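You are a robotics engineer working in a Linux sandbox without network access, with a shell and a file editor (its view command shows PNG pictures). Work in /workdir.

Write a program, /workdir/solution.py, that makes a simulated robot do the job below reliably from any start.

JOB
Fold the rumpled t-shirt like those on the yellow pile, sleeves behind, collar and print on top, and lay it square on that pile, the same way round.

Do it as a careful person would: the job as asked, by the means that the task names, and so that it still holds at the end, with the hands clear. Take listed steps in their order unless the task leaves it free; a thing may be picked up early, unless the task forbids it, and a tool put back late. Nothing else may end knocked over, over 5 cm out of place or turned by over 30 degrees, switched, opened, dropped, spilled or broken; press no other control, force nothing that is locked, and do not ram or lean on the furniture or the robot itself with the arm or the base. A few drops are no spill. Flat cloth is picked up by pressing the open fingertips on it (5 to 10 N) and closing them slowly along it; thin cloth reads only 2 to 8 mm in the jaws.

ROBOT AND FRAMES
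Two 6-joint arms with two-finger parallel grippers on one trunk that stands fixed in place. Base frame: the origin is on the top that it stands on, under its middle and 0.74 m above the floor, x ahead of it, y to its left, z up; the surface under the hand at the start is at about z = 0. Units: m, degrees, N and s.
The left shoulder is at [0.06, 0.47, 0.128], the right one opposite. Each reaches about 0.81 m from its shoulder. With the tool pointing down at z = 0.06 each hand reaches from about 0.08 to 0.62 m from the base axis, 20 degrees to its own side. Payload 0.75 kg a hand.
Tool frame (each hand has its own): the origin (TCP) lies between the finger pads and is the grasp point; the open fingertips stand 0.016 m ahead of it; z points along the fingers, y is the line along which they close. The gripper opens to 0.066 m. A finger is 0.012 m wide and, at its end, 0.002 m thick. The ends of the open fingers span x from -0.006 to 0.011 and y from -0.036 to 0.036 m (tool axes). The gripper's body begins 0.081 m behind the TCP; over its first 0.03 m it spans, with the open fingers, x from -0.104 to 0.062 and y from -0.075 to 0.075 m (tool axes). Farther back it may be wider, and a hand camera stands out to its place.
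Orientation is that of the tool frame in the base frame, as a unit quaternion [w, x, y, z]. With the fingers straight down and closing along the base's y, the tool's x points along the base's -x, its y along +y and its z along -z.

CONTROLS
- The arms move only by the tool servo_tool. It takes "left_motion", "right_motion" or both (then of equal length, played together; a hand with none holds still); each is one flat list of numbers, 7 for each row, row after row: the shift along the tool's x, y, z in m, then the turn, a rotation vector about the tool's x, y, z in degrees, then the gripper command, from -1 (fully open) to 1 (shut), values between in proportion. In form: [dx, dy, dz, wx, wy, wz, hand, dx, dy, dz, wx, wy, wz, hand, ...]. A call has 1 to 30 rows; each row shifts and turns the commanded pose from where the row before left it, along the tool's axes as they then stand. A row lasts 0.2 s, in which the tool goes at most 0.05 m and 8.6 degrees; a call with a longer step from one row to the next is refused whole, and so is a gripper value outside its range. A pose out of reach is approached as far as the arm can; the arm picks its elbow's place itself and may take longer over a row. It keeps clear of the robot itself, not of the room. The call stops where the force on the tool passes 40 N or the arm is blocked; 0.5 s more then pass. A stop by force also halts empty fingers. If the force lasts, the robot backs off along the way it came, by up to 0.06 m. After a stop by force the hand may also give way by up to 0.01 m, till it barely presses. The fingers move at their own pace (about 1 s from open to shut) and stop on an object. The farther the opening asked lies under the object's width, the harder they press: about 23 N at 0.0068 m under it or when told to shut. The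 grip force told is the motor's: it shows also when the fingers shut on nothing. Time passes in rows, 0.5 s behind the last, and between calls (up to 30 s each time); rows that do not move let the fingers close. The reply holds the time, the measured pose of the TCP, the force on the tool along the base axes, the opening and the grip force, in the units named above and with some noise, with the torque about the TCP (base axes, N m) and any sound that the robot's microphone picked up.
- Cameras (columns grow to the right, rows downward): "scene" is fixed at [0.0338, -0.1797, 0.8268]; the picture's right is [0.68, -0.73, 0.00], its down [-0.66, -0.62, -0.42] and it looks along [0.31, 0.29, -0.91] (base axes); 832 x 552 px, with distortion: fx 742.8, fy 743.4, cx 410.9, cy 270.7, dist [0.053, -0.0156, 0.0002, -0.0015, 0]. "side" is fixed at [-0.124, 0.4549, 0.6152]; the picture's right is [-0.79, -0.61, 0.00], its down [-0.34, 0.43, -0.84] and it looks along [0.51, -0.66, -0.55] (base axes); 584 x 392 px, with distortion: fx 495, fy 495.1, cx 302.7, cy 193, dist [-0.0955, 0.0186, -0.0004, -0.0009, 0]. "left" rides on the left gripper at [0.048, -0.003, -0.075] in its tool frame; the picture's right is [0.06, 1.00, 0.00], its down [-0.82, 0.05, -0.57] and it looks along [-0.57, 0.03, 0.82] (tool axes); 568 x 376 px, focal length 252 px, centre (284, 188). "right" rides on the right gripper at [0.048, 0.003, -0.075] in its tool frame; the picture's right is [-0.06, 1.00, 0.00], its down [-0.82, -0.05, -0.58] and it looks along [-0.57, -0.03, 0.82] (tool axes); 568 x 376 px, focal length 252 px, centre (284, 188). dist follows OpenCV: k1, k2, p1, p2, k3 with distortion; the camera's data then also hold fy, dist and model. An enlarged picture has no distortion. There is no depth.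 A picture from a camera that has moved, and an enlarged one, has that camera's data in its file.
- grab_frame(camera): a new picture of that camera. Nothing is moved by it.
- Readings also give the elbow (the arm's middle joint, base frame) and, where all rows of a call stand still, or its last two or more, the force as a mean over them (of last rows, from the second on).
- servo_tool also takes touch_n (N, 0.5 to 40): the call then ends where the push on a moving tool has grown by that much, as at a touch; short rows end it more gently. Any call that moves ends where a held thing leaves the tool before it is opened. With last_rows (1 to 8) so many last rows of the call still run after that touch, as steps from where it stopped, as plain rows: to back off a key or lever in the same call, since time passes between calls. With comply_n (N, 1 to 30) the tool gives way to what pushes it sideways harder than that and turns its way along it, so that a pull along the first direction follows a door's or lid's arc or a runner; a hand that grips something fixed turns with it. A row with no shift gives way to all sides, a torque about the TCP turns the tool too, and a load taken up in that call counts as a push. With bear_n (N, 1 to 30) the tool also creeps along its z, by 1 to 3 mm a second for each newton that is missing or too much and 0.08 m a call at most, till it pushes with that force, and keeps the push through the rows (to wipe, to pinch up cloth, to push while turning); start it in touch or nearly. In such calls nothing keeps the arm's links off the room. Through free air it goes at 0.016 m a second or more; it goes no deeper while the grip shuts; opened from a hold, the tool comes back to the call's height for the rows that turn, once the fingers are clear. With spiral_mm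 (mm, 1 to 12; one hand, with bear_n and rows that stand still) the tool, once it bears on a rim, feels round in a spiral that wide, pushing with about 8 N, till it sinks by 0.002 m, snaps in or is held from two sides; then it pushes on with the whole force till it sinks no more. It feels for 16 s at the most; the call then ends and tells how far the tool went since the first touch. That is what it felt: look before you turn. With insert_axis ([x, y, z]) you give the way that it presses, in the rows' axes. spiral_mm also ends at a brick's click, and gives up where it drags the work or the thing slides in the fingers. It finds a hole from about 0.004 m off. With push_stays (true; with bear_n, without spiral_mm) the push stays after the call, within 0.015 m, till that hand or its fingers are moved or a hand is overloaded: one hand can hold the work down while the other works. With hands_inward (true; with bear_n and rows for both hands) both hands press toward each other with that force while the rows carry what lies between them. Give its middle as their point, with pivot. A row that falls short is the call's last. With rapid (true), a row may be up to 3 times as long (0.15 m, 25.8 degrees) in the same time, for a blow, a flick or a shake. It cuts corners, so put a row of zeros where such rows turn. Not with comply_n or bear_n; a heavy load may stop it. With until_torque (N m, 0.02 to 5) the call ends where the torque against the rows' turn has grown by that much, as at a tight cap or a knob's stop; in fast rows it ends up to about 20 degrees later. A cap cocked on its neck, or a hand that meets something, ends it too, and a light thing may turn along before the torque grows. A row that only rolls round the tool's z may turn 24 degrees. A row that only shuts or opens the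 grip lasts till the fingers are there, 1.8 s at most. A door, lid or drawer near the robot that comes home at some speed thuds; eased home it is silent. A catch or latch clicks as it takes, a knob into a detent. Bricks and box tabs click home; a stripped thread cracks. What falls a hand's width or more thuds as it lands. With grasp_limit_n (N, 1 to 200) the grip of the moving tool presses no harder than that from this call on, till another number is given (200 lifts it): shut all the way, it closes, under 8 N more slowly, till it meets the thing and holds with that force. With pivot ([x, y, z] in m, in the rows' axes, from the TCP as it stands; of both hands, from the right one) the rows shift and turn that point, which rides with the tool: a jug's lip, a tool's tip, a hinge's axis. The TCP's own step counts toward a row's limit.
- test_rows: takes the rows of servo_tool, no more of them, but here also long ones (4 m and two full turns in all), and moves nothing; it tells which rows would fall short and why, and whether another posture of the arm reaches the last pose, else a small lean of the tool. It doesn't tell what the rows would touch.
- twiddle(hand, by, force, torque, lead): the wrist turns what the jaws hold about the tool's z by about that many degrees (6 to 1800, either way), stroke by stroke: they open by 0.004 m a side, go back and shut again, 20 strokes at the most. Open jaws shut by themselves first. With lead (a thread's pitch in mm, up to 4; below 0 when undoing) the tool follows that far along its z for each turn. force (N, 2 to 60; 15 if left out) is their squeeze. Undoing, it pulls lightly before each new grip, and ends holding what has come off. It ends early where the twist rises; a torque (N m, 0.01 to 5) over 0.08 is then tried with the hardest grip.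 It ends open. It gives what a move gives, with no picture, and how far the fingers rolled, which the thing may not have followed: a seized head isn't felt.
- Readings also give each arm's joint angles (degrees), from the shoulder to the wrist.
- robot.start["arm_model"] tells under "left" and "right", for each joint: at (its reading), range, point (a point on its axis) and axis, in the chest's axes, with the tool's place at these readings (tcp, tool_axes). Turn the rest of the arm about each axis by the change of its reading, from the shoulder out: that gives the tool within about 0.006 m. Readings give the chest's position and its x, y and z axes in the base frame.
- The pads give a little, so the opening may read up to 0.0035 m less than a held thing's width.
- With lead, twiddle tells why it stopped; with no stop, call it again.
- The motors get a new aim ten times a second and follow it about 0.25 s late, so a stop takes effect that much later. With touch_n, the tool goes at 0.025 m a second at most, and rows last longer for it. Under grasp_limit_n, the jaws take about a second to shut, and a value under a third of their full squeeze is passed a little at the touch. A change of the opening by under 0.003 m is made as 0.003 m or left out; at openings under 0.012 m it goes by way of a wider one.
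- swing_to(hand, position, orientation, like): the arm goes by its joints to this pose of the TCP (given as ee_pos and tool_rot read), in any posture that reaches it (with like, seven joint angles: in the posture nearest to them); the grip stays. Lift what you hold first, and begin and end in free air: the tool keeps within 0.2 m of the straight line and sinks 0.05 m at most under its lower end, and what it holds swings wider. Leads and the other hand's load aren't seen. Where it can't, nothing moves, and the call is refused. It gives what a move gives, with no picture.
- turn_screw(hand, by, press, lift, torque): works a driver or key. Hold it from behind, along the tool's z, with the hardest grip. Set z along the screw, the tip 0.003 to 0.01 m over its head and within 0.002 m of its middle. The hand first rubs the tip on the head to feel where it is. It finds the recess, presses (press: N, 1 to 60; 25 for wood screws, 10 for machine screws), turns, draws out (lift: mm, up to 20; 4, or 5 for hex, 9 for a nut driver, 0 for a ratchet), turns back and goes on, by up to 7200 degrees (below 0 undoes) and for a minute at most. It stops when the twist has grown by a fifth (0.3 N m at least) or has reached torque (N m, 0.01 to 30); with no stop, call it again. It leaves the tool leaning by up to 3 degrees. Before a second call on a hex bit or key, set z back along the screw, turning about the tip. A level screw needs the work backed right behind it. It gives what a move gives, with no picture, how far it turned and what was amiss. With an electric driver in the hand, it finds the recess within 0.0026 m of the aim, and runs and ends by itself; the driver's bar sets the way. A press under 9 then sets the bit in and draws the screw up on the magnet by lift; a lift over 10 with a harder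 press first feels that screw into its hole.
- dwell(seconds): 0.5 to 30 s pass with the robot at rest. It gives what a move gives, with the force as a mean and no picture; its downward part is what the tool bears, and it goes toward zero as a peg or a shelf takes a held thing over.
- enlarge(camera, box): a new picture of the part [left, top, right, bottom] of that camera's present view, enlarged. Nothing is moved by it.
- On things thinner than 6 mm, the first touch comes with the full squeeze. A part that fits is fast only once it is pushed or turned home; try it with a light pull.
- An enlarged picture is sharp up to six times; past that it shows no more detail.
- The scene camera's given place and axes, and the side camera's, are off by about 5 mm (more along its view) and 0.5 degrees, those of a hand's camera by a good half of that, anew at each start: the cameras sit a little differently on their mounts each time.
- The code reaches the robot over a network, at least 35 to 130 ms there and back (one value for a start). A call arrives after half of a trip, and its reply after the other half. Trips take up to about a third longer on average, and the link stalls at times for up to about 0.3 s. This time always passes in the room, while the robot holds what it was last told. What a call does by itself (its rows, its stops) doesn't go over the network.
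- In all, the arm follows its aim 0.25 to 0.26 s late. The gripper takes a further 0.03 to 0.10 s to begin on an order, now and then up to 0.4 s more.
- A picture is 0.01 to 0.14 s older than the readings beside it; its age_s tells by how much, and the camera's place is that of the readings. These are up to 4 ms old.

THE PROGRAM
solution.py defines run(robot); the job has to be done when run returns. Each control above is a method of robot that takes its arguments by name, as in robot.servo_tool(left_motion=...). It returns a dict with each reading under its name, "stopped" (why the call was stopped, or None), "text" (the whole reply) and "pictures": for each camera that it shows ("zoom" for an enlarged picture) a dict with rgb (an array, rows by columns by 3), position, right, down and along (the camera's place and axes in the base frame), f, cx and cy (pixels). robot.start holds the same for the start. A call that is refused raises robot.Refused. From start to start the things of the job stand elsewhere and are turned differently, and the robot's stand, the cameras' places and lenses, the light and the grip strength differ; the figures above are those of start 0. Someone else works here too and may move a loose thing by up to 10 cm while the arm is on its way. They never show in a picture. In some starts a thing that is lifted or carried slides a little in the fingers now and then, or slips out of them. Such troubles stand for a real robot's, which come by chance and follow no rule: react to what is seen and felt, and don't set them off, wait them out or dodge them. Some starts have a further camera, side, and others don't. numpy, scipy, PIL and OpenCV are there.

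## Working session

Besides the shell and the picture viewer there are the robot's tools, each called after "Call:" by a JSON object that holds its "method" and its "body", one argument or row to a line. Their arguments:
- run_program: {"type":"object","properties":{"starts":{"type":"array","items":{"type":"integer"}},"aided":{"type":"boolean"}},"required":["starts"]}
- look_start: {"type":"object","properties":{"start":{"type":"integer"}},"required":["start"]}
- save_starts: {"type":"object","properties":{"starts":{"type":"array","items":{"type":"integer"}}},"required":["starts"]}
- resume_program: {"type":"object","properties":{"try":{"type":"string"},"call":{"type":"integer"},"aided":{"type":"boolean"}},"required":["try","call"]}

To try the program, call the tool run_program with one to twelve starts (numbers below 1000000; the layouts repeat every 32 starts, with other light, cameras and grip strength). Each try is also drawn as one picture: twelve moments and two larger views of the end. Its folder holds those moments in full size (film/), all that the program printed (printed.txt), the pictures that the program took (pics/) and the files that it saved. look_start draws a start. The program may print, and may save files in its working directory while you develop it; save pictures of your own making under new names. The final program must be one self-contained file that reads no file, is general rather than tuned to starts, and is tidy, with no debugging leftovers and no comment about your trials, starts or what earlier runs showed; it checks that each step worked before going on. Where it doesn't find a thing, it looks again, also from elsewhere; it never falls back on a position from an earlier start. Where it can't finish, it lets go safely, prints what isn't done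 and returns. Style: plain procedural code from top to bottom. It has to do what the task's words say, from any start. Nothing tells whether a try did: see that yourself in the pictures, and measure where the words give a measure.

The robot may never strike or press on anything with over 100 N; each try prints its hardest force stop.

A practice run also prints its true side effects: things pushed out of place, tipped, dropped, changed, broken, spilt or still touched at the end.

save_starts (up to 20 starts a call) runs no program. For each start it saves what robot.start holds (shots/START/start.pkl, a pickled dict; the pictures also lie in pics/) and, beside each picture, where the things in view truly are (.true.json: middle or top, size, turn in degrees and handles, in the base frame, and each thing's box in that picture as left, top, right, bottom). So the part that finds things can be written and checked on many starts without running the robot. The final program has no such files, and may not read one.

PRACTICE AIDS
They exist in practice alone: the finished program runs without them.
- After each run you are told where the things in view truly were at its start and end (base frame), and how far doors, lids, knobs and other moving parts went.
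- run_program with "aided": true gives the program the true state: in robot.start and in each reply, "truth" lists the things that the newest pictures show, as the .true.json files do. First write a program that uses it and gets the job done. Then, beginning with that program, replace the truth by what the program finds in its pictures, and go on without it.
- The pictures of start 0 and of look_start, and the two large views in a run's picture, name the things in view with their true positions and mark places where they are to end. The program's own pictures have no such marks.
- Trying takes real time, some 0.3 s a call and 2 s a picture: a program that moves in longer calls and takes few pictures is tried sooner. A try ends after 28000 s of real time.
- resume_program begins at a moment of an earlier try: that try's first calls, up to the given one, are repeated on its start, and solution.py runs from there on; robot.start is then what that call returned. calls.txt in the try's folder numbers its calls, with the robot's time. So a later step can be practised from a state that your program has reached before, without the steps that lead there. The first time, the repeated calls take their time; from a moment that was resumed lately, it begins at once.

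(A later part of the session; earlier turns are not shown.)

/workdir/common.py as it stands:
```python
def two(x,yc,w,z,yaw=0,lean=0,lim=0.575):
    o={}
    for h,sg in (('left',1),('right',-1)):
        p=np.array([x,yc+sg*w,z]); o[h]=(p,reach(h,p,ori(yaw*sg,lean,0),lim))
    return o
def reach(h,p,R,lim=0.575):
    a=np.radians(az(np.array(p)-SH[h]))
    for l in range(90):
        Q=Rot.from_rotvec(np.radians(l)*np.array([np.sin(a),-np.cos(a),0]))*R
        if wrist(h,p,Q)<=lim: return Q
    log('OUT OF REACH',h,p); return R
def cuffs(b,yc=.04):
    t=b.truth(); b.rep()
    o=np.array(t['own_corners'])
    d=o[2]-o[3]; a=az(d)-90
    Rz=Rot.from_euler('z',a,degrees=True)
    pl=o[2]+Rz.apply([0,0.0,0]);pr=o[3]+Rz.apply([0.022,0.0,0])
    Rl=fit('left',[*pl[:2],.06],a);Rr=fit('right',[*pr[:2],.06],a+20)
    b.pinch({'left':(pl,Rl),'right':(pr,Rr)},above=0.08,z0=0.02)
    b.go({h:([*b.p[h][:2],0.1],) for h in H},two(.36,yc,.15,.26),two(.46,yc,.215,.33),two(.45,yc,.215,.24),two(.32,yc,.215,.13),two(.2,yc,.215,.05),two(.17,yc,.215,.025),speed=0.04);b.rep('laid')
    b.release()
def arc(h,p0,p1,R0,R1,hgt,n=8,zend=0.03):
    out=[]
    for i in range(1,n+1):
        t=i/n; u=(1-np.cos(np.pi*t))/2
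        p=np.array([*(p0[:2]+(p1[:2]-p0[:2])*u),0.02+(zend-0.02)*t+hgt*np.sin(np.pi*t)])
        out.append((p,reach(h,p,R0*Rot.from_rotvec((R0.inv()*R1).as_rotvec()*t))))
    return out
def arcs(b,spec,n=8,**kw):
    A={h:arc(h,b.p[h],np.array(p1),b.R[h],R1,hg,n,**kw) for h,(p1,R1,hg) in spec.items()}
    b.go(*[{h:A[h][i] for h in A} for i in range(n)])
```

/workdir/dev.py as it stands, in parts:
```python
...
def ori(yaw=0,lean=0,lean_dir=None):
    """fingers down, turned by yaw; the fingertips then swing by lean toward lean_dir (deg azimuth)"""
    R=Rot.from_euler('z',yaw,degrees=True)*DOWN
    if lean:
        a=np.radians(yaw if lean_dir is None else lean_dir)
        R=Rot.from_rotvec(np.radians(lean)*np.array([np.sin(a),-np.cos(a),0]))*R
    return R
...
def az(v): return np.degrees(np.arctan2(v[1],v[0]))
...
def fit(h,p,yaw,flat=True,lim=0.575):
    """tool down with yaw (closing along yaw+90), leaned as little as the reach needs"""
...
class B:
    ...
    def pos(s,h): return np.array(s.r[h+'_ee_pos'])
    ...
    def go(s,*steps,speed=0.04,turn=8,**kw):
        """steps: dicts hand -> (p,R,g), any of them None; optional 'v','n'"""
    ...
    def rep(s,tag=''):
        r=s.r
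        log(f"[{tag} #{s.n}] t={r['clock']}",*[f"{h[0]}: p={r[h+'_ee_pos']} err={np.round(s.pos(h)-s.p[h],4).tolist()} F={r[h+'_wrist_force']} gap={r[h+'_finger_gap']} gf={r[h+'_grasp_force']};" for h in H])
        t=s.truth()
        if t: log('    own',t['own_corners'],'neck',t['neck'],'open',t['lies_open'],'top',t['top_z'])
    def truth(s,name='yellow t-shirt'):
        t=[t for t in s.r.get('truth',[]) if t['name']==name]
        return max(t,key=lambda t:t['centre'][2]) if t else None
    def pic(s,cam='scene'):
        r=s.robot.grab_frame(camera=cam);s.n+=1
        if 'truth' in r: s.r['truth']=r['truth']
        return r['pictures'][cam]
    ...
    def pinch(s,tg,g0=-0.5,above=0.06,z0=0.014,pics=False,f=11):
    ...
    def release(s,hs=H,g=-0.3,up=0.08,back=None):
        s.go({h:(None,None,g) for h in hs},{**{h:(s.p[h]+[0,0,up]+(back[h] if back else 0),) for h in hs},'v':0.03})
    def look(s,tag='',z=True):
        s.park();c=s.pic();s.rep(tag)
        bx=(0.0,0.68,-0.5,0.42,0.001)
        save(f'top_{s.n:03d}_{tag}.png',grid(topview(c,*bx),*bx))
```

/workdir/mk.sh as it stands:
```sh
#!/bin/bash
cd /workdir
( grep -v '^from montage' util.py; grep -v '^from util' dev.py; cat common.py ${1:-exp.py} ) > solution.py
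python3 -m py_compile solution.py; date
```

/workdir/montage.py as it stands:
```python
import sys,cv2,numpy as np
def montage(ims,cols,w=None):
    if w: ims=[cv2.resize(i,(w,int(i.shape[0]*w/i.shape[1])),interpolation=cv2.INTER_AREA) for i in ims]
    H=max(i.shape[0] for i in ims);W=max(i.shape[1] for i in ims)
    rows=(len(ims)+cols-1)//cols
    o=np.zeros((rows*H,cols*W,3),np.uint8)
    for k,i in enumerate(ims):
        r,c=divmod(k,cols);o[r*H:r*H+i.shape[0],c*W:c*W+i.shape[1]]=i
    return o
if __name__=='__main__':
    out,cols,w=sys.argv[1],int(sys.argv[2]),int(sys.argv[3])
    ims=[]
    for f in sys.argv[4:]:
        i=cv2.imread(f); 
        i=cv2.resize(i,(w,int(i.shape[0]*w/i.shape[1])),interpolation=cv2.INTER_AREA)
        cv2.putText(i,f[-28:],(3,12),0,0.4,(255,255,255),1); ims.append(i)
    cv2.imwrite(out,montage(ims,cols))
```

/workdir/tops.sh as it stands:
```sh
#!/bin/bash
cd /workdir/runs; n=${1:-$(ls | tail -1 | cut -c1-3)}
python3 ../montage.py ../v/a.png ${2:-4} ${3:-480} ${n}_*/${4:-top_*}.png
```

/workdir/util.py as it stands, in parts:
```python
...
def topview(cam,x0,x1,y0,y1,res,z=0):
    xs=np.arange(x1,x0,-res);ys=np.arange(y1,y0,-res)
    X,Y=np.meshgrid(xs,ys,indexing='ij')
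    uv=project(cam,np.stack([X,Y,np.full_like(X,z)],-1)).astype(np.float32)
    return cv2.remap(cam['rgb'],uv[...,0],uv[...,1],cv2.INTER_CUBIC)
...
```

```bash
cd /workdir; ./tops.sh "" 3 600; for s in 12 13 19 5 4 2; do echo == $s; grep -E "NOTE|STOP|REACH|cannot|pressed|shut|lift" runs/010_start$s/log.txt | sed 's/err=\[[^]]*\]//g' | cut -c1-200; done
```

```text
== 12
[pressed #5] t=5.2 l: p=[0.2222, 0.1502, 0.0164]  F=[1.2, -1.5, 9.9] gap=0.0499 gf=0.0; r: p=[0.2499, -0.0528, 0.0147]  F=[0.0, -0.2, 11.9] gap=0.0498 gf=0.1;
[shut #6] t=6.6 l: p=[0.2216, 0.1497, 0.0169]  F=[2.2, -3.8, 9.3] gap=0.0029 gf=32.6; r: p=[0.2475, -0.0508, 0.0157]  F=[-4.5, -9.1, 8.1] gap=0.0024 gf=32.3;
[pressed #16] t=21.3 l: p=[0.4274, 0.155, 0.0153]  F=[1.2, -3.3, 11.0] gap=0.0397 gf=0.1; r: p=[0.4066, -0.0976, 0.0152]  F=[-0.3, -1.0, 9.5] gap=0.0395 gf=1.1;
[shut #19] t=22.8 l: p=[0.4263, 0.1535, 0.0156]  F=[-2.6, 1.0, 9.7] gap=0.0021 gf=32.9; r: p=[0.404, -0.0965, 0.0159]  F=[-9.9, -9.0, 7.9] gap=0.0024 gf=33.2;
[lift #22] t=26.4 l: p=[0.4829, 0.1601, 0.4272]  F=[17.6, -13.8, 18.9] gap=0.0019 gf=32.7; r: p=[0.4843, -0.0969, 0.42]  F=[4.9, 4.9, -1.9] gap=0.0024 gf=32.9;
== 13
[pressed #6] t=7.0 l: p=[0.2357, 0.1718, 0.0218]  F=[0.6, -2.2, 5.5] gap=0.0501 gf=0.8; r: p=[0.4123, 0.0607, 0.0136]  F=[1.8, 2.2, 14.4] gap=0.0496 gf=0.1;
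[shut #7] t=8.5 l: p=[0.2344, 0.1737, 0.0205]  F=[2.0, -4.4, 3.5] gap=0.0022 gf=33.1; r: p=[0.4121, 0.0625, 0.013]  F=[-5.3, -7.2, 8.8] gap=0.0022 gf=32.5;
[pressed #17] t=24.3 l: p=[0.4337, 0.1442, 0.0179]  F=[3.9, -5.1, 11.3] gap=0.0394 gf=0.8; r: p=[0.4254, -0.1076, 0.014]  F=[1.5, 0.0, 10.9] gap=0.0404 gf=0.9;
[shut #20] t=25.8 l: p=[0.4323, 0.1429, 0.0182]  F=[7.8, -8.2, 12.1] gap=0.0019 gf=33.1; r: p=[0.4228, -0.1046, 0.0146]  F=[5.6, 7.5, 13.7] gap=0.0022 gf=32.8;
[lift #23] t=29.5 l: p=[0.4847, 0.1589, 0.4258]  F=[10.4, -7.6, 7.5] gap=0.0018 gf=32.8; r: p=[0.4846, -0.1007, 0.4208]  F=[1.3, 3.3, -5.0] gap=0.0022 gf=32.4;
== 19
[pressed #6] t=7.6 l: p=[0.1418, 0.156, 0.0216]  F=[1.3, 2.4, 6.4] gap=0.0504 gf=0.6; r: p=[0.3142, 0.0359, 0.0145]  F=[1.2, 0.2, 13.0] gap=0.0499 gf=0.2;
[shut #7] t=9.2 l: p=[0.1425, 0.1569, 0.0221]  F=[2.3, 0.5, 6.0] gap=0.0034 gf=27.2; r: p=[0.3083, 0.0414, 0.0149]  F=[2.0, 9.6, 14.2] gap=0.0026 gf=26.8;
[pressed #14] t=21.7 l: p=[0.4094, 0.1688, 0.0175]  F=[0.8, -1.9, 12.3] gap=0.0389 gf=0.2; r: p=[0.4194, -0.113, 0.016]  F=[1.4, 2.3, 10.9] gap=0.0391 gf=0.1;
[shut #17] t=23.3 l: p=[0.4102, 0.166, 0.0181]  F=[4.4, -7.0, 11.9] gap=0.0026 gf=26.7; r: p=[0.4191, -0.1092, 0.016]  F=[1.7, 2.7, 11.6] gap=0.0024 gf=26.4;
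[lift #20] t=27.1 l: p=[0.4869, 0.168, 0.4235]  F=[13.3, -10.1, 10.8] gap=0.0024 gf=27.3; r: p=[0.484, -0.1062, 0.4224]  F=[15.4, 14.6, 14.0] gap=0.0019 gf=27.5;
== 5
[pressed #6] t=6.8 l: p=[0.2215, 0.1296, 0.0213]  F=[2.2, -2.1, 15.3] gap=0.0497 gf=0.0; r: p=[0.3339, -0.0415, 0.022]  F=[0.8, -1.7, 10.6] gap=0.0499 gf=0.1;
[shut #7] t=8.6 l: p=[0.2226, 0.1283, 0.021]  F=[2.7, -4.5, 12.5] gap=0.004 gf=32.8; r: p=[0.3308, -0.0401, 0.0207]  F=[-5.0, -5.2, 6.4] gap=0.0022 gf=32.8;
[pressed #17] t=22.9 l: p=[0.4091, 0.1836, 0.0181]  F=[4.0, -2.9, 12.8] gap=0.0398 gf=0.0; r: p=[0.425, -0.0922, 0.0207]  F=[-0.1, 0.5, 8.9] gap=0.0394 gf=0.0;
[shut #20] t=24.6 l: p=[0.4047, 0.181, 0.0181]  F=[-7.5, 3.0, 6.9] gap=0.0025 gf=32.8; r: p=[0.4238, -0.091, 0.0203]  F=[4.7, 5.0, 9.1] gap=0.0014 gf=32.5;
[lift #23] t=28.5 l: p=[0.4843, 0.1659, 0.4219]  F=[4.0, -4.4, -1.0] gap=0.0025 gf=33.6; r: p=[0.4833, -0.1085, 0.4257]  F=[2.2, 3.3, -2.5] gap=0.0013 gf=33.4;
== 4
[pressed #6] t=6.9 l: p=[0.1895, 0.1421, 0.0217]  F=[0.0, 3.5, 8.7] gap=0.0502 gf=0.0; r: p=[0.3349, -0.0034, 0.0161]  F=[4.8, 5.5, 12.1] gap=0.0499 gf=0.0;
[shut #7] t=8.3 l: p=[0.189, 0.1438, 0.0211]  F=[2.3, -1.6, 8.5] gap=0.0039 gf=22.0; r: p=[0.33, 0.0006, 0.0168]  F=[-6.5, -8.0, 8.2] gap=0.0026 gf=21.8;
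[pressed #15] t=22.2 l: p=[0.4055, 0.17, 0.0186]  F=[3.4, -4.5, 12.4] gap=0.0426 gf=0.1; r: p=[0.4036, -0.0948, 0.0165]  F=[4.3, 4.4, 10.1] gap=0.0421 gf=0.1;
[shut #18] t=23.8 l: p=[0.4037, 0.1678, 0.019]  F=[-5.5, 1.6, 8.6] gap=0.0031 gf=21.8; r: p=[0.4014, -0.0924, 0.0169]  F=[-2.1, -0.3, 8.1] gap=0.0031 gf=21.5;
[lift #21] t=27.5 l: p=[0.4847, 0.1619, 0.4206]  F=[4.7, -4.2, -0.4] gap=0.0031 gf=21.8; r: p=[0.4825, -0.1062, 0.4242]  F=[3.5, 4.9, -0.6] gap=0.0029 gf=22.0;
== 2
[pressed #6] t=7.8 l: p=[0.272, 0.2387, 0.0208]  F=[-0.7, 1.3, 3.9] gap=0.0505 gf=1.2; r: p=[0.4066, 0.0799, 0.0191]  F=[5.7, 10.9, 10.4] gap=0.0499 gf=0.2;
[shut #7] t=9.3 l: p=[0.2716, 0.2393, 0.0208]  F=[0.8, -2.0, 3.2] gap=0.0029 gf=27.2; r: p=[0.4022, 0.083, 0.0199]  F=[-3.4, 1.0, 8.5] gap=0.0024 gf=27.2;
[pressed #15] t=23.6 l: p=[0.3823, 0.0755, 0.0204]  F=[1.7, -2.9, 10.9] gap=0.0498 gf=0.2; r: p=[0.3391, -0.0753, 0.0178]  F=[-1.4, -2.8, 11.0] gap=0.0489 gf=0.1;
[shut #18] t=26.1 l: p=[0.3812, 0.0748, 0.0201]  F=[-8.1, 9.6, 5.7] gap=0.004 gf=27.0; r: p=[0.3362, -0.0728, 0.0178]  F=[-0.1, -0.1, 8.8] gap=0.0043 gf=27.1;
[lift #21] t=30.0 l: p=[0.4703, 0.1334, 0.4141]  F=[-2.6, -16.0, -8.0] gap=0.004 gf=27.0; r: p=[0.4699, -0.0723, 0.4041]  F=[3.3, 21.1, -3.8] gap=0.0039 gf=27.1;
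STOPPED stopped in row 6 (right hand): the force on the tool passed its limit at 40 N (the readings are from after the stop); the commanded pose is now the measured one
```

View /workdir/v/a.png

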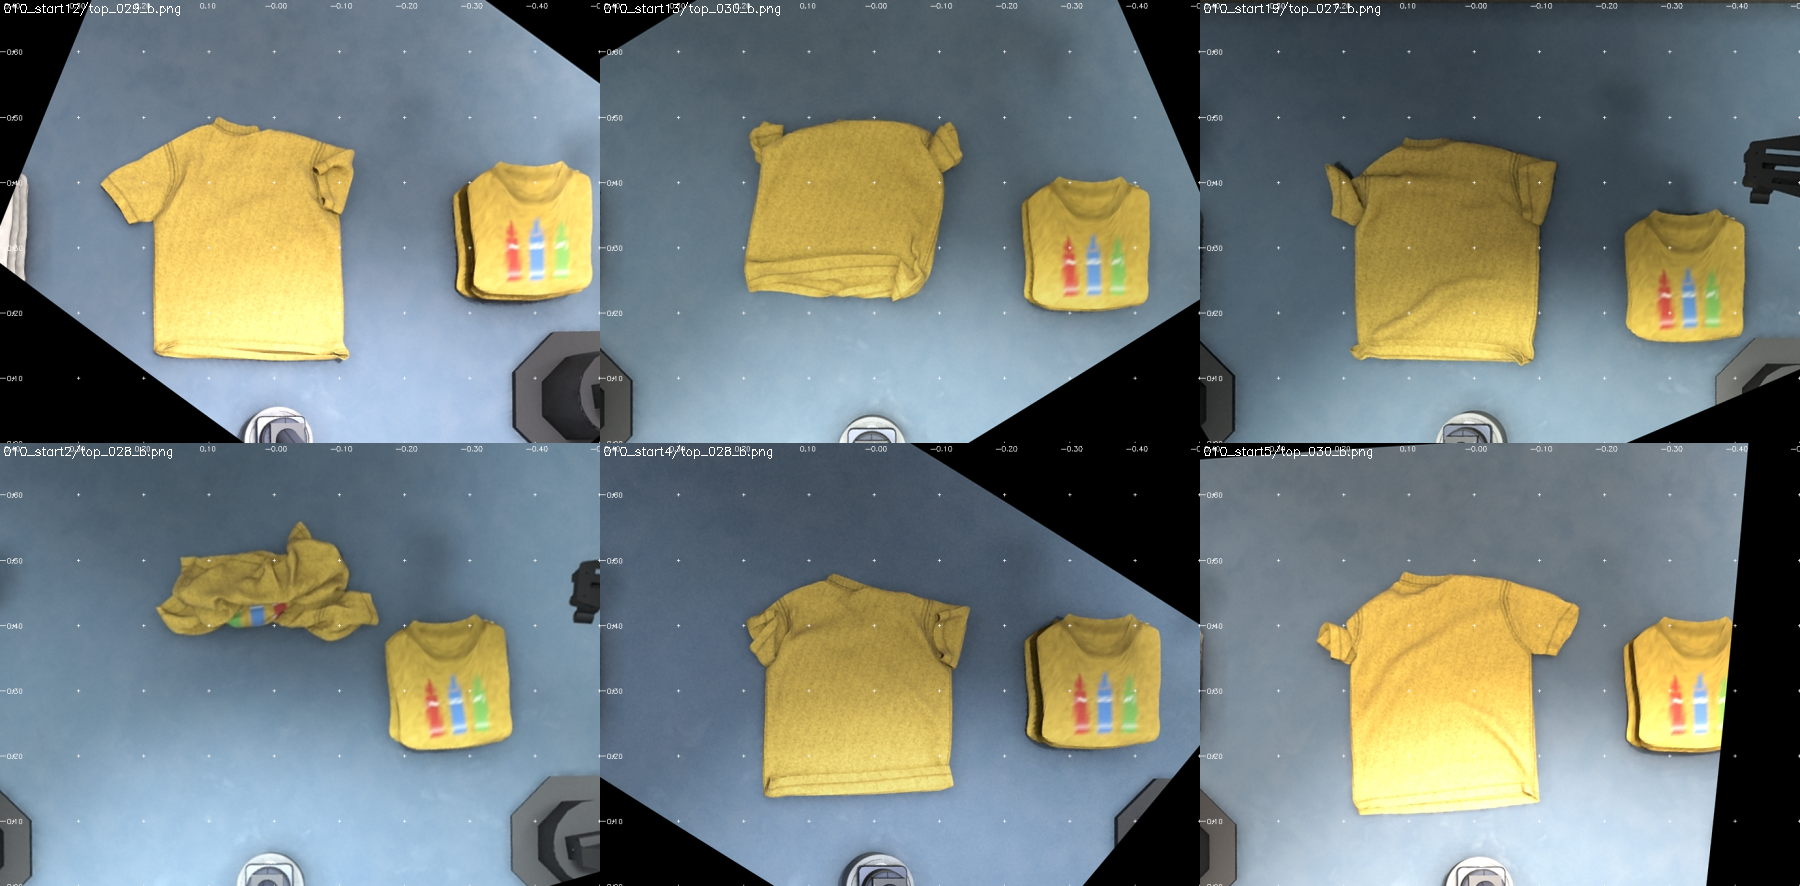

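```bash
cd /workdir/runs; python3 ../montage.py ../v/a.png 6 320 $(for s in 12 13 19 5 4; do ls 010_start$s/pics/*left.png | grep -v 000_ | sed -n '1,4p'; ls 010_start$s/pics/*side.png | tail -1;  ls 010_start$s/pics/*left.png | tail -1; done)
```

```text
(no output)
```

View /workdir/v/a.png

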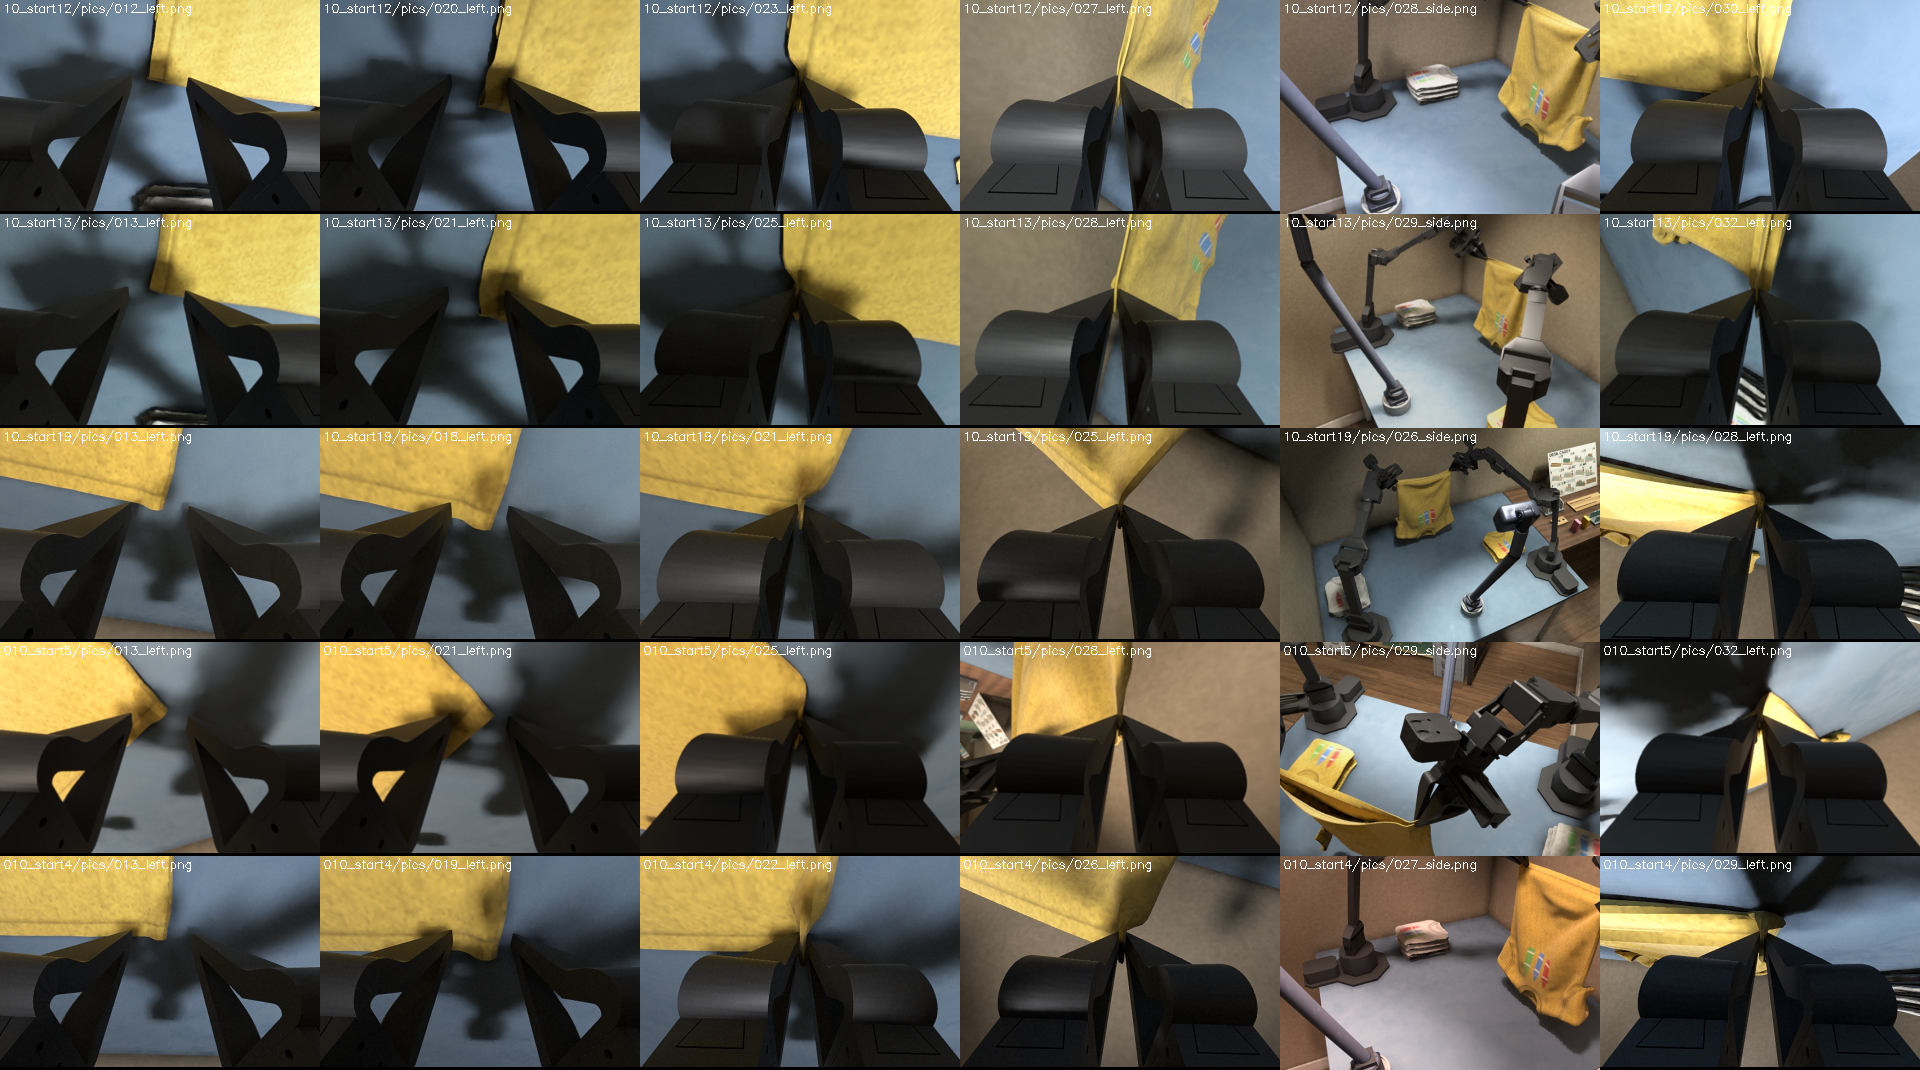

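```bash
cd /workdir; tail -3 runs/009_start4/calls.txt; cat >> common.py <<'E'
def rel(b,hs,g=0.2,up=0.07):
    b.go({h:(None,None,g) for h in hs},{**{h:(b.p[h]-b.R[h].apply([0,0,.03]),) for h in hs},'v':0.02},{h:(b.p[h]-b.R[h].apply([0,0,.03])+[0,0,up-.03],) for h in hs})
def up(b,h,p,yaw,flat=True):
    p=np.array([*p[:2],0.]);return (p,fit(h,[*p[:2],.06],yaw,flat))
E
cat > exp.py <<'E'
def run(robot):
    T=time.time()
    V=int(round(robot.start.get('clock',0)*10))%2 if 'clock' in robot.start else 0
    print(robot.start.keys(), 'zoom' in robot.start.get('pictures',{}))
    b=B(robot); b.rep()
    yc=0.03
    # left side, two hands
    b.pinch({'left':up(b,'left',[.35,.215],-30),'right':up(b,'right',[.128,.172],-90)},g0=-0.2,above=.07)
    arcs(b,{'left':([.355,yc+.174-.215+yc+.005,0],ori(-30),0.07),'right':([.13,2*yc+.174-.172+.005,0],ori(-90,30,90),0.04)})
    b.rep('folded');b.pic('side');rel(b,H);b.look('l')
    b.pinch({'right':up(b,'right',[.345,-.175],30),'left':up(b,'left',[.13,-.105],90)},g0=-0.2,above=.07)
    arcs(b,{'right':([.35,2*yc-.174+.175-.005,0],ori(30),0.07),'left':([.13,2*yc-.174+.105-.005,0],ori(90,30,-90),0.04)})
    b.rep('folded');b.pic('side');rel(b,H);b.look('r')
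    print('real',T,time.time()-T)
E
./mk.sh
```

```text
16 41.5 s servo_tool
17 43.9 s servo_tool
18 44.1 s grab_frame
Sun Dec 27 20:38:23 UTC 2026
```

Call:
{"method": "resume_program", "body": {
  "try": "009_start4",
  "call": 18,
  "aided": true
}}

```text
start 4: the program ran to its end; ended at 88 s after 22 calls; force stops 0; side effects: none; picture: runs/011_start4/film.png
truly, at the start (base frame, m): yellow t-shirt middle [0.261, 0.073, 0.023], its own corners (two of the hem, then the upper outer ends) [[0.343, 0.111, 0.002], [0.262, 0.153, 0.015], [0.187, 0.146, 0.011], [0.317, -0.019, 0.001]], the middle of its top edge [0.149, 0.082, 0.015], 24% lying open; folded white t-shirt middle [0.323, 0.507, 0.071], turned -91.0 degrees; folded white t-shirt middle [0.324, 0.504, 0.05], turned -90.0 degrees; folded white t-shirt middle [0.322, 0.499, 0.03], turned -89.0 degrees; folded white t-shirt middle [0.328, 0.505, 0.01], turned -91.0 degrees; folded yellow t-shirt middle [0.303, -0.315, 0.051], turned -90.0 degrees; folded yellow t-shirt middle [0.303, -0.321, 0.03], turned -89.0 degrees; folded yellow t-shirt middle [0.308, -0.316, 0.01], turned -91.0 degrees
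truly, at the end (base frame, m): yellow t-shirt middle [0.286, 0.021, 0.013], its own corners (two of the hem, then the upper outer ends) [[0.128, 0.001, 0.065], [0.153, 0.06, 0.046], [0.358, 0.019, 0.01], [0.361, 0.056, 0.039]], the middle of its top edge [0.454, -0.005, 0.002], 36% lying open; folded white t-shirt middle [0.323, 0.507, 0.071], turned -91.0 degrees; folded white t-shirt middle [0.324, 0.504, 0.05], turned -90.0 degrees; folded yellow t-shirt middle [0.303, -0.315, 0.051], turned -90.0 degrees; folded white t-shirt middle [0.322, 0.499, 0.03], turned -89.0 degrees; folded yellow t-shirt middle [0.303, -0.321, 0.03], turned -89.0 degrees; folded white t-shirt middle [0.328, 0.505, 0.01], turned -91.0 degrees; folded yellow t-shirt middle [0.308, -0.316, 0.01], turned -91.0 degrees; caddy cross wall middle [0.455, -0.713, 0.037], turned 0.0 degrees; marker plate middle [0.335, -0.74, 0.008], turned -90.0 degrees; caddy cross wall middle [0.455, -0.751, 0.037], turned 0.0 degrees; cross wall holder middle [0.455, -0.77, 0.008], turned -90.0 degrees
dict_keys(['stopped', 'text', 'clock', 'left_ee_pos', 'left_tool_rot', 'left_wrist_force', 'left_wrist_torque', 'left_finger_gap', 'left_grasp_force', 'left_joint angles', 'left_elbow', 'right_ee_pos', 'right_tool_rot', 'right_wrist_force', 'right_wrist_torque', 'right_finger_gap', 'right_grasp_force', 'right_joint angles', 'right_elbow', 'chest position', 'chest axes', 'taken', 'truth', 'pictures', 'arm_model']) False
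real 1798404043.4444492 114.21171712875366
```

```bash
cd /workdir; d=$(ls -d runs/* | tail -1); python3 montage.py v/a.png 2 700 $d/top*.png $(ls $d/pics/*side.png | tail -2); grep -E "NOTE|STOP|REACH|cannot|pressed|shut|fold" $d/log.txt | cut -c1-250
```

```text
[pressed #6] t=52.0 l: p=[0.355, 0.2098, 0.0186] err=[0.0046, -0.0021, 0.0056] F=[2.6, -1.5, 7.0] gap=0.0398 gf=0.1; r: p=[0.1297, 0.1752, 0.0161] err=[0.0017, 0.0016, 0.0123] F=[0.8, 5.1, 15.7] gap=0.0393 gf=0.1;
[shut #7] t=54.0 l: p=[0.3524, 0.2097, 0.0187] err=[0.002, -0.0022, 0.0057] F=[-1.0, -0.2, 4.9] gap=0.0039 gf=22.0; r: p=[0.138, 0.1758, 0.0161] err=[0.01, 0.0022, 0.0123] F=[1.8, -5.7, 11.0] gap=0.0018 gf=22.0;
[folded #8] t=56.2 l: p=[0.3534, 0.0283, 0.0321] err=[-0.0016, 0.0043, 0.0021] F=[-11.5, 18.1, 0.7] gap=0.0039 gf=22.2; r: p=[0.1293, 0.0675, 0.0208] err=[-0.0007, 0.0005, -0.0092] F=[1.5, 16.5, -0.3] gap=0.0018 gf=21.7;
[pressed #16] t=73.0 l: p=[0.1314, -0.1066, 0.0188] err=[0.0022, -0.0001, 0.0048] F=[0.8, -9.5, 11.7] gap=0.0398 gf=0.0; r: p=[0.349, -0.1701, 0.0176] err=[0.0028, 0.0019, 0.0066] F=[2.1, -0.5, 9.7] gap=0.0398 gf=0.1;
[shut #17] t=78.6 l: p=[0.1369, -0.1062, 0.0191] err=[0.0077, 0.0003, 0.0051] F=[1.7, 0.5, 9.1] gap=0.0029 gf=22.2; r: p=[0.3484, -0.1702, 0.0176] err=[0.0022, 0.0018, 0.0066] F=[4.4, 0.3, 10.4] gap=0.0042 gf=7.3;
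[folded #18] t=81.6 l: p=[0.1311, -0.0146, 0.0254] err=[0.0011, -0.0006, -0.0046] F=[2.0, -15.2, 1.2] gap=0.0029 gf=22.4; r: p=[0.3501, 0.0535, 0.0304] err=[0.0001, -0.0025, 0.0004] F=[-11.9, -21.5, 0.6] gap=0.0039 gf=6.6;
```

View /workdir/v/a.png

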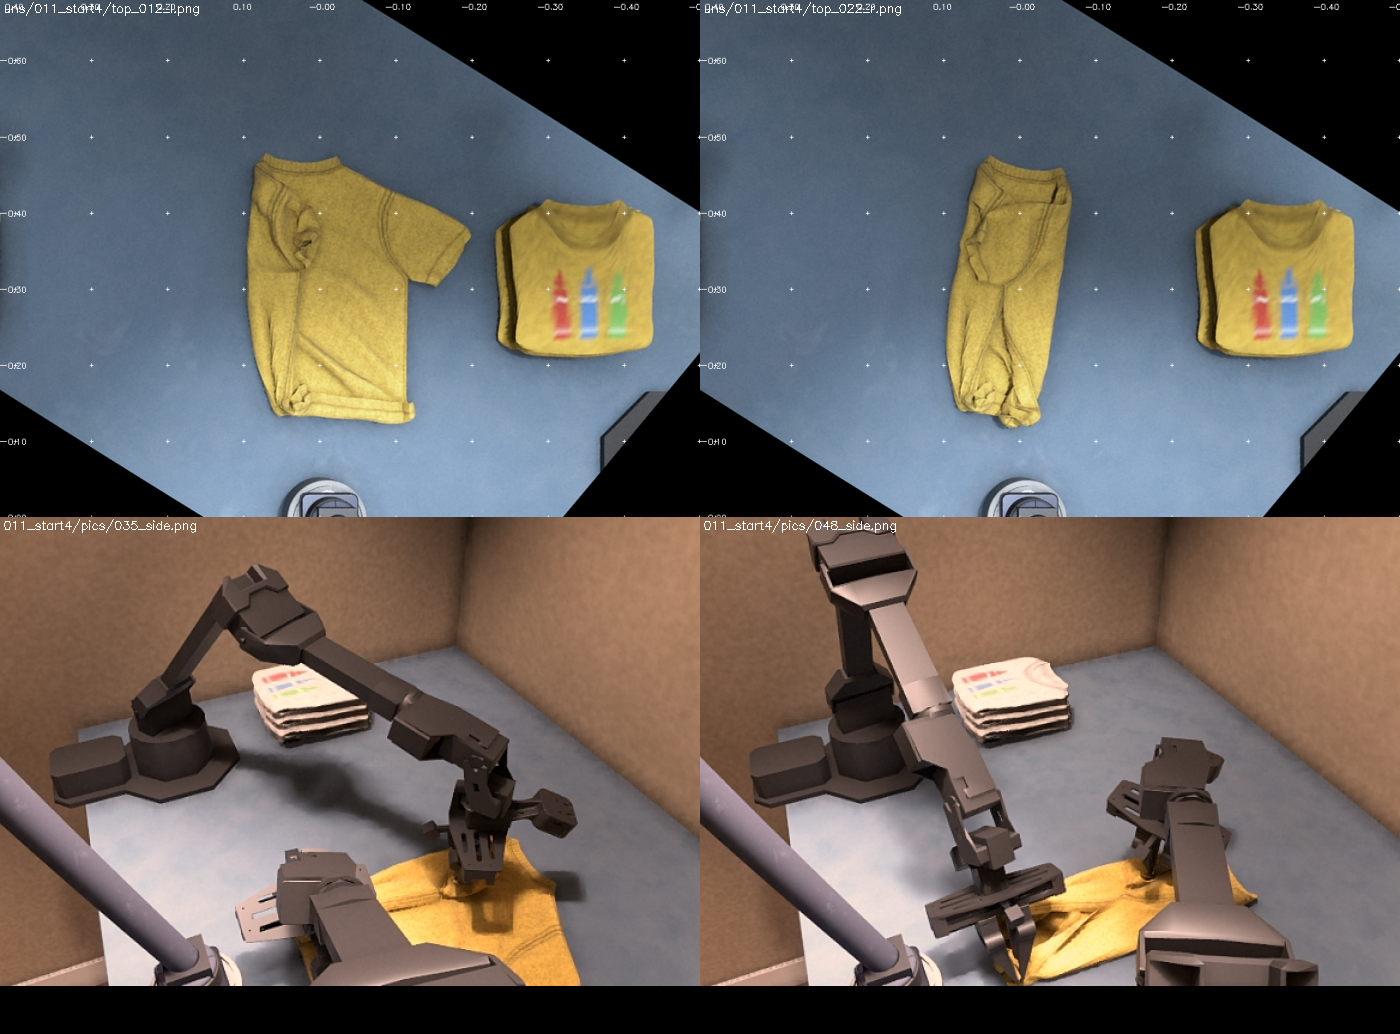

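```bash
cd /workdir; cat >> common.py <<'E'
BX=(0.04,0.64,-0.30,0.38,0.002)
def px(p): return np.array([(BX[3]-p[1])/BX[4],(BX[1]-p[0])/BX[4]])
def xy(c,r): return np.array([BX[1]-r*BX[4],BX[3]-c*BX[4]])
def shirt_mask(b,z=0.003):
    from scipy import ndimage as ni
    im=topview(b.last,*BX,z).astype(float)
    R,G,Bl=im[...,0],im[...,1],im[...,2]
    m=ni.binary_fill_holes(ni.binary_opening((G-Bl>0.22*G)&(R>G*.95)&(G>.66*R)&(G>50)))
    l,n=ni.label(m); c=px(b.truth()['centre'])
    d=ni.distance_transform_edt(l==0,return_indices=True)[1]
    k=l[d[0][int(c[1]),int(c[0])],d[1][int(c[1]),int(c[0])]]
    return l==k
def far_edge(m,y):
    c=int(px([0,y])[0]); return xy(c,np.nonzero(m[:,c])[0].min())[0]
def width(b): return np.linalg.norm(b.pos('left')-b.pos('right'))/2
E
sed -i 's/s.park();c=s.pic();s.rep(tag)/s.park();c=s.last=s.pic();s.rep(tag)/; s/bx=(0.0,0.68,-0.5,0.42,0.001)/bx=(0.04,0.62,-0.3,0.34,0.001)/' dev.py
python3 - <<'E'
s=open('/workdir/common.py').read()
i=s.index("def cuffs");j=s.index("def arc(")
s=s[:i]+'''def cuffs(b,yc=.04,down=False):
    t=b.truth(); b.rep()
    o=np.array(t['own_corners'])
    d=o[2]-o[3]; a=az(d)-90
    Rz=Rot.from_euler('z',a,degrees=True)
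    pl=o[2]+Rz.apply([0,0.0,0]);pr=o[3]+Rz.apply([0.022,0.0,0])
    Rl=fit('left',[*pl[:2],.06],a);Rr=fit('right',[*pr[:2],.06],a+20)
    b.pinch({'left':(pl,Rl),'right':(pr,Rr)},above=0.08,z0=0.018)
    w=.215
    if down: b.go({h:([*b.p[h][:2],0.1],) for h in H},two(.25,yc,.15,.26),two(.2,yc,w,.32),two(.13,yc,w,.29),two(.15,yc,w,.24),two(.27,yc,w,.13),two(.38,yc,w,.06),two(.42,yc,w,.03),speed=0.04)
    else: b.go({h:([*b.p[h][:2],0.1],) for h in H},two(.36,yc,.15,.26),two(.46,yc,w,.33),two(.45,yc,w,.24),two(.32,yc,w,.13),two(.2,yc,w,.06),two(.17,yc,w,.03),speed=0.04)
    b.rep('laid');b.release()
'''+s[j:]
open('/workdir/common.py','w').write(s)
E
cat > exp.py <<'E'
IDX={(0.236,0.052):12,(0.321,0.117):13,(0.227,0.099):19,(0.276,0.049):5,(0.261,0.073):4,(0.337,0.16):2,(0.362,0.06):0,(0.313,0.099):6,(0.292,0.055):9,(0.257,0.069):10,(0.274,0.03):21,(0.293,0.101):11,(0.271,0.097):15}
def run(robot):
    b=B(robot); c=b.truth()['centre']; k=IDX[tuple(c[:2])]
    yc=max(.03,b.truth('folded yellow t-shirt')['centre'][1]+.38)
    if k in (0,6,9):
        cuffs(b,yc,True);b.look('a')
        n=np.array(b.truth()['neck'])
        w=.085
        f={0:11,6:4,9:8}[k]
        tg={h:up(b,h,n+[.012+.008,sg*w,0],90*sg) for h,sg in(('left',1),('right',-1))}
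        b.pinch(tg,g0=0.1,z0=.022 if k==6 else .016,f=f,pics=True)
        w=width(b);x=b.p['left'][0]
        b.go(two(x+.01,n[1],w,.07,90),two(x+.08,n[1],w,.1,90),two(x+.14,n[1],w,.05,90),two(x+.15,n[1],w,.025,90),speed=.025);b.rep('laid')
        rel(b,H);b.look('b');return
    cuffs(b,yc)
    o=np.array(b.truth()['own_corners'])
    yaw,ix,iy,g0,ln=(-45,0.003,0.003,-0.2,30) if k in(12,13,10,21) else (90,-0.002,0.008,-0.2,30)
    pl=o[1]+[-ix,-iy,0];pr=o[0]+[-ix,iy,0]
    b.pinch({'left':(pl,reach('left',[*pl[:2],.06],ori(yaw))),'right':(pr,reach('right',[*pr[:2],.06],ori(-yaw)))},g0=g0)
    w=width(b)
    if k in (10,21):
        b.go({h:([*b.p[h][:2],0.07],) for h in H},two(.3,yc,w,.3,yaw),two(.16,yc,w,.45,yaw),two(.10,yc,w,.43,yaw),speed=0.04)
        b.go(two(.17,yc,w,.34,yaw),two(.33,yc,w,.16,yaw),two(.45,yc,w,.05,yaw),two(.51,yc,w,.025,yaw),speed=0.04)
        rel(b,H);b.look('b');return
    b.go({h:([*b.p[h][:2],0.07],) for h in H},two(.42,yc,w,.28,yaw),two(.48,yc,w,.44,yaw),two(.56,yc,w,.43,yaw),two(.50,yc,w,.35,yaw),two(.31,yc,w,.16,yaw,ln/2),two(.19,yc,w,.05,yaw,ln),two(.14,yc,w,.025,yaw,ln),speed=0.04)
    b.rep('laid');rel(b,H);b.look('b')
    if k in (12,19,5):
        m=shirt_mask(b);o=np.array(b.truth()['own_corners']);y=o[:2,1].mean()
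        w={12:.09,19:.105,5:.12}[k]
        tg={h:up(b,h,[far_edge(m,y+sg*w)-.002,y+sg*w],90*sg) for h,sg in(('left',1),('right',-1))}
        b.pinch(tg,g0=-0.1,pics=True);w=width(b)
        b.go({h:([*b.p[h][:2],0.07],) for h in H},two(.3,yc,w,.3,90),two(.16,yc,w,.42,90),two(.10,yc,w,.40,90),speed=0.04);b.pic('side')
        b.go(two(.16,yc,w,.32,90),two(.31,yc,w,.16,90),two(.43,yc,w,.05,90),two(.49,yc,w,.025,90),speed=0.04)
        rel(b,H);b.look('c')
E
./mk.sh
```

```text
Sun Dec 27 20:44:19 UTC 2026
```

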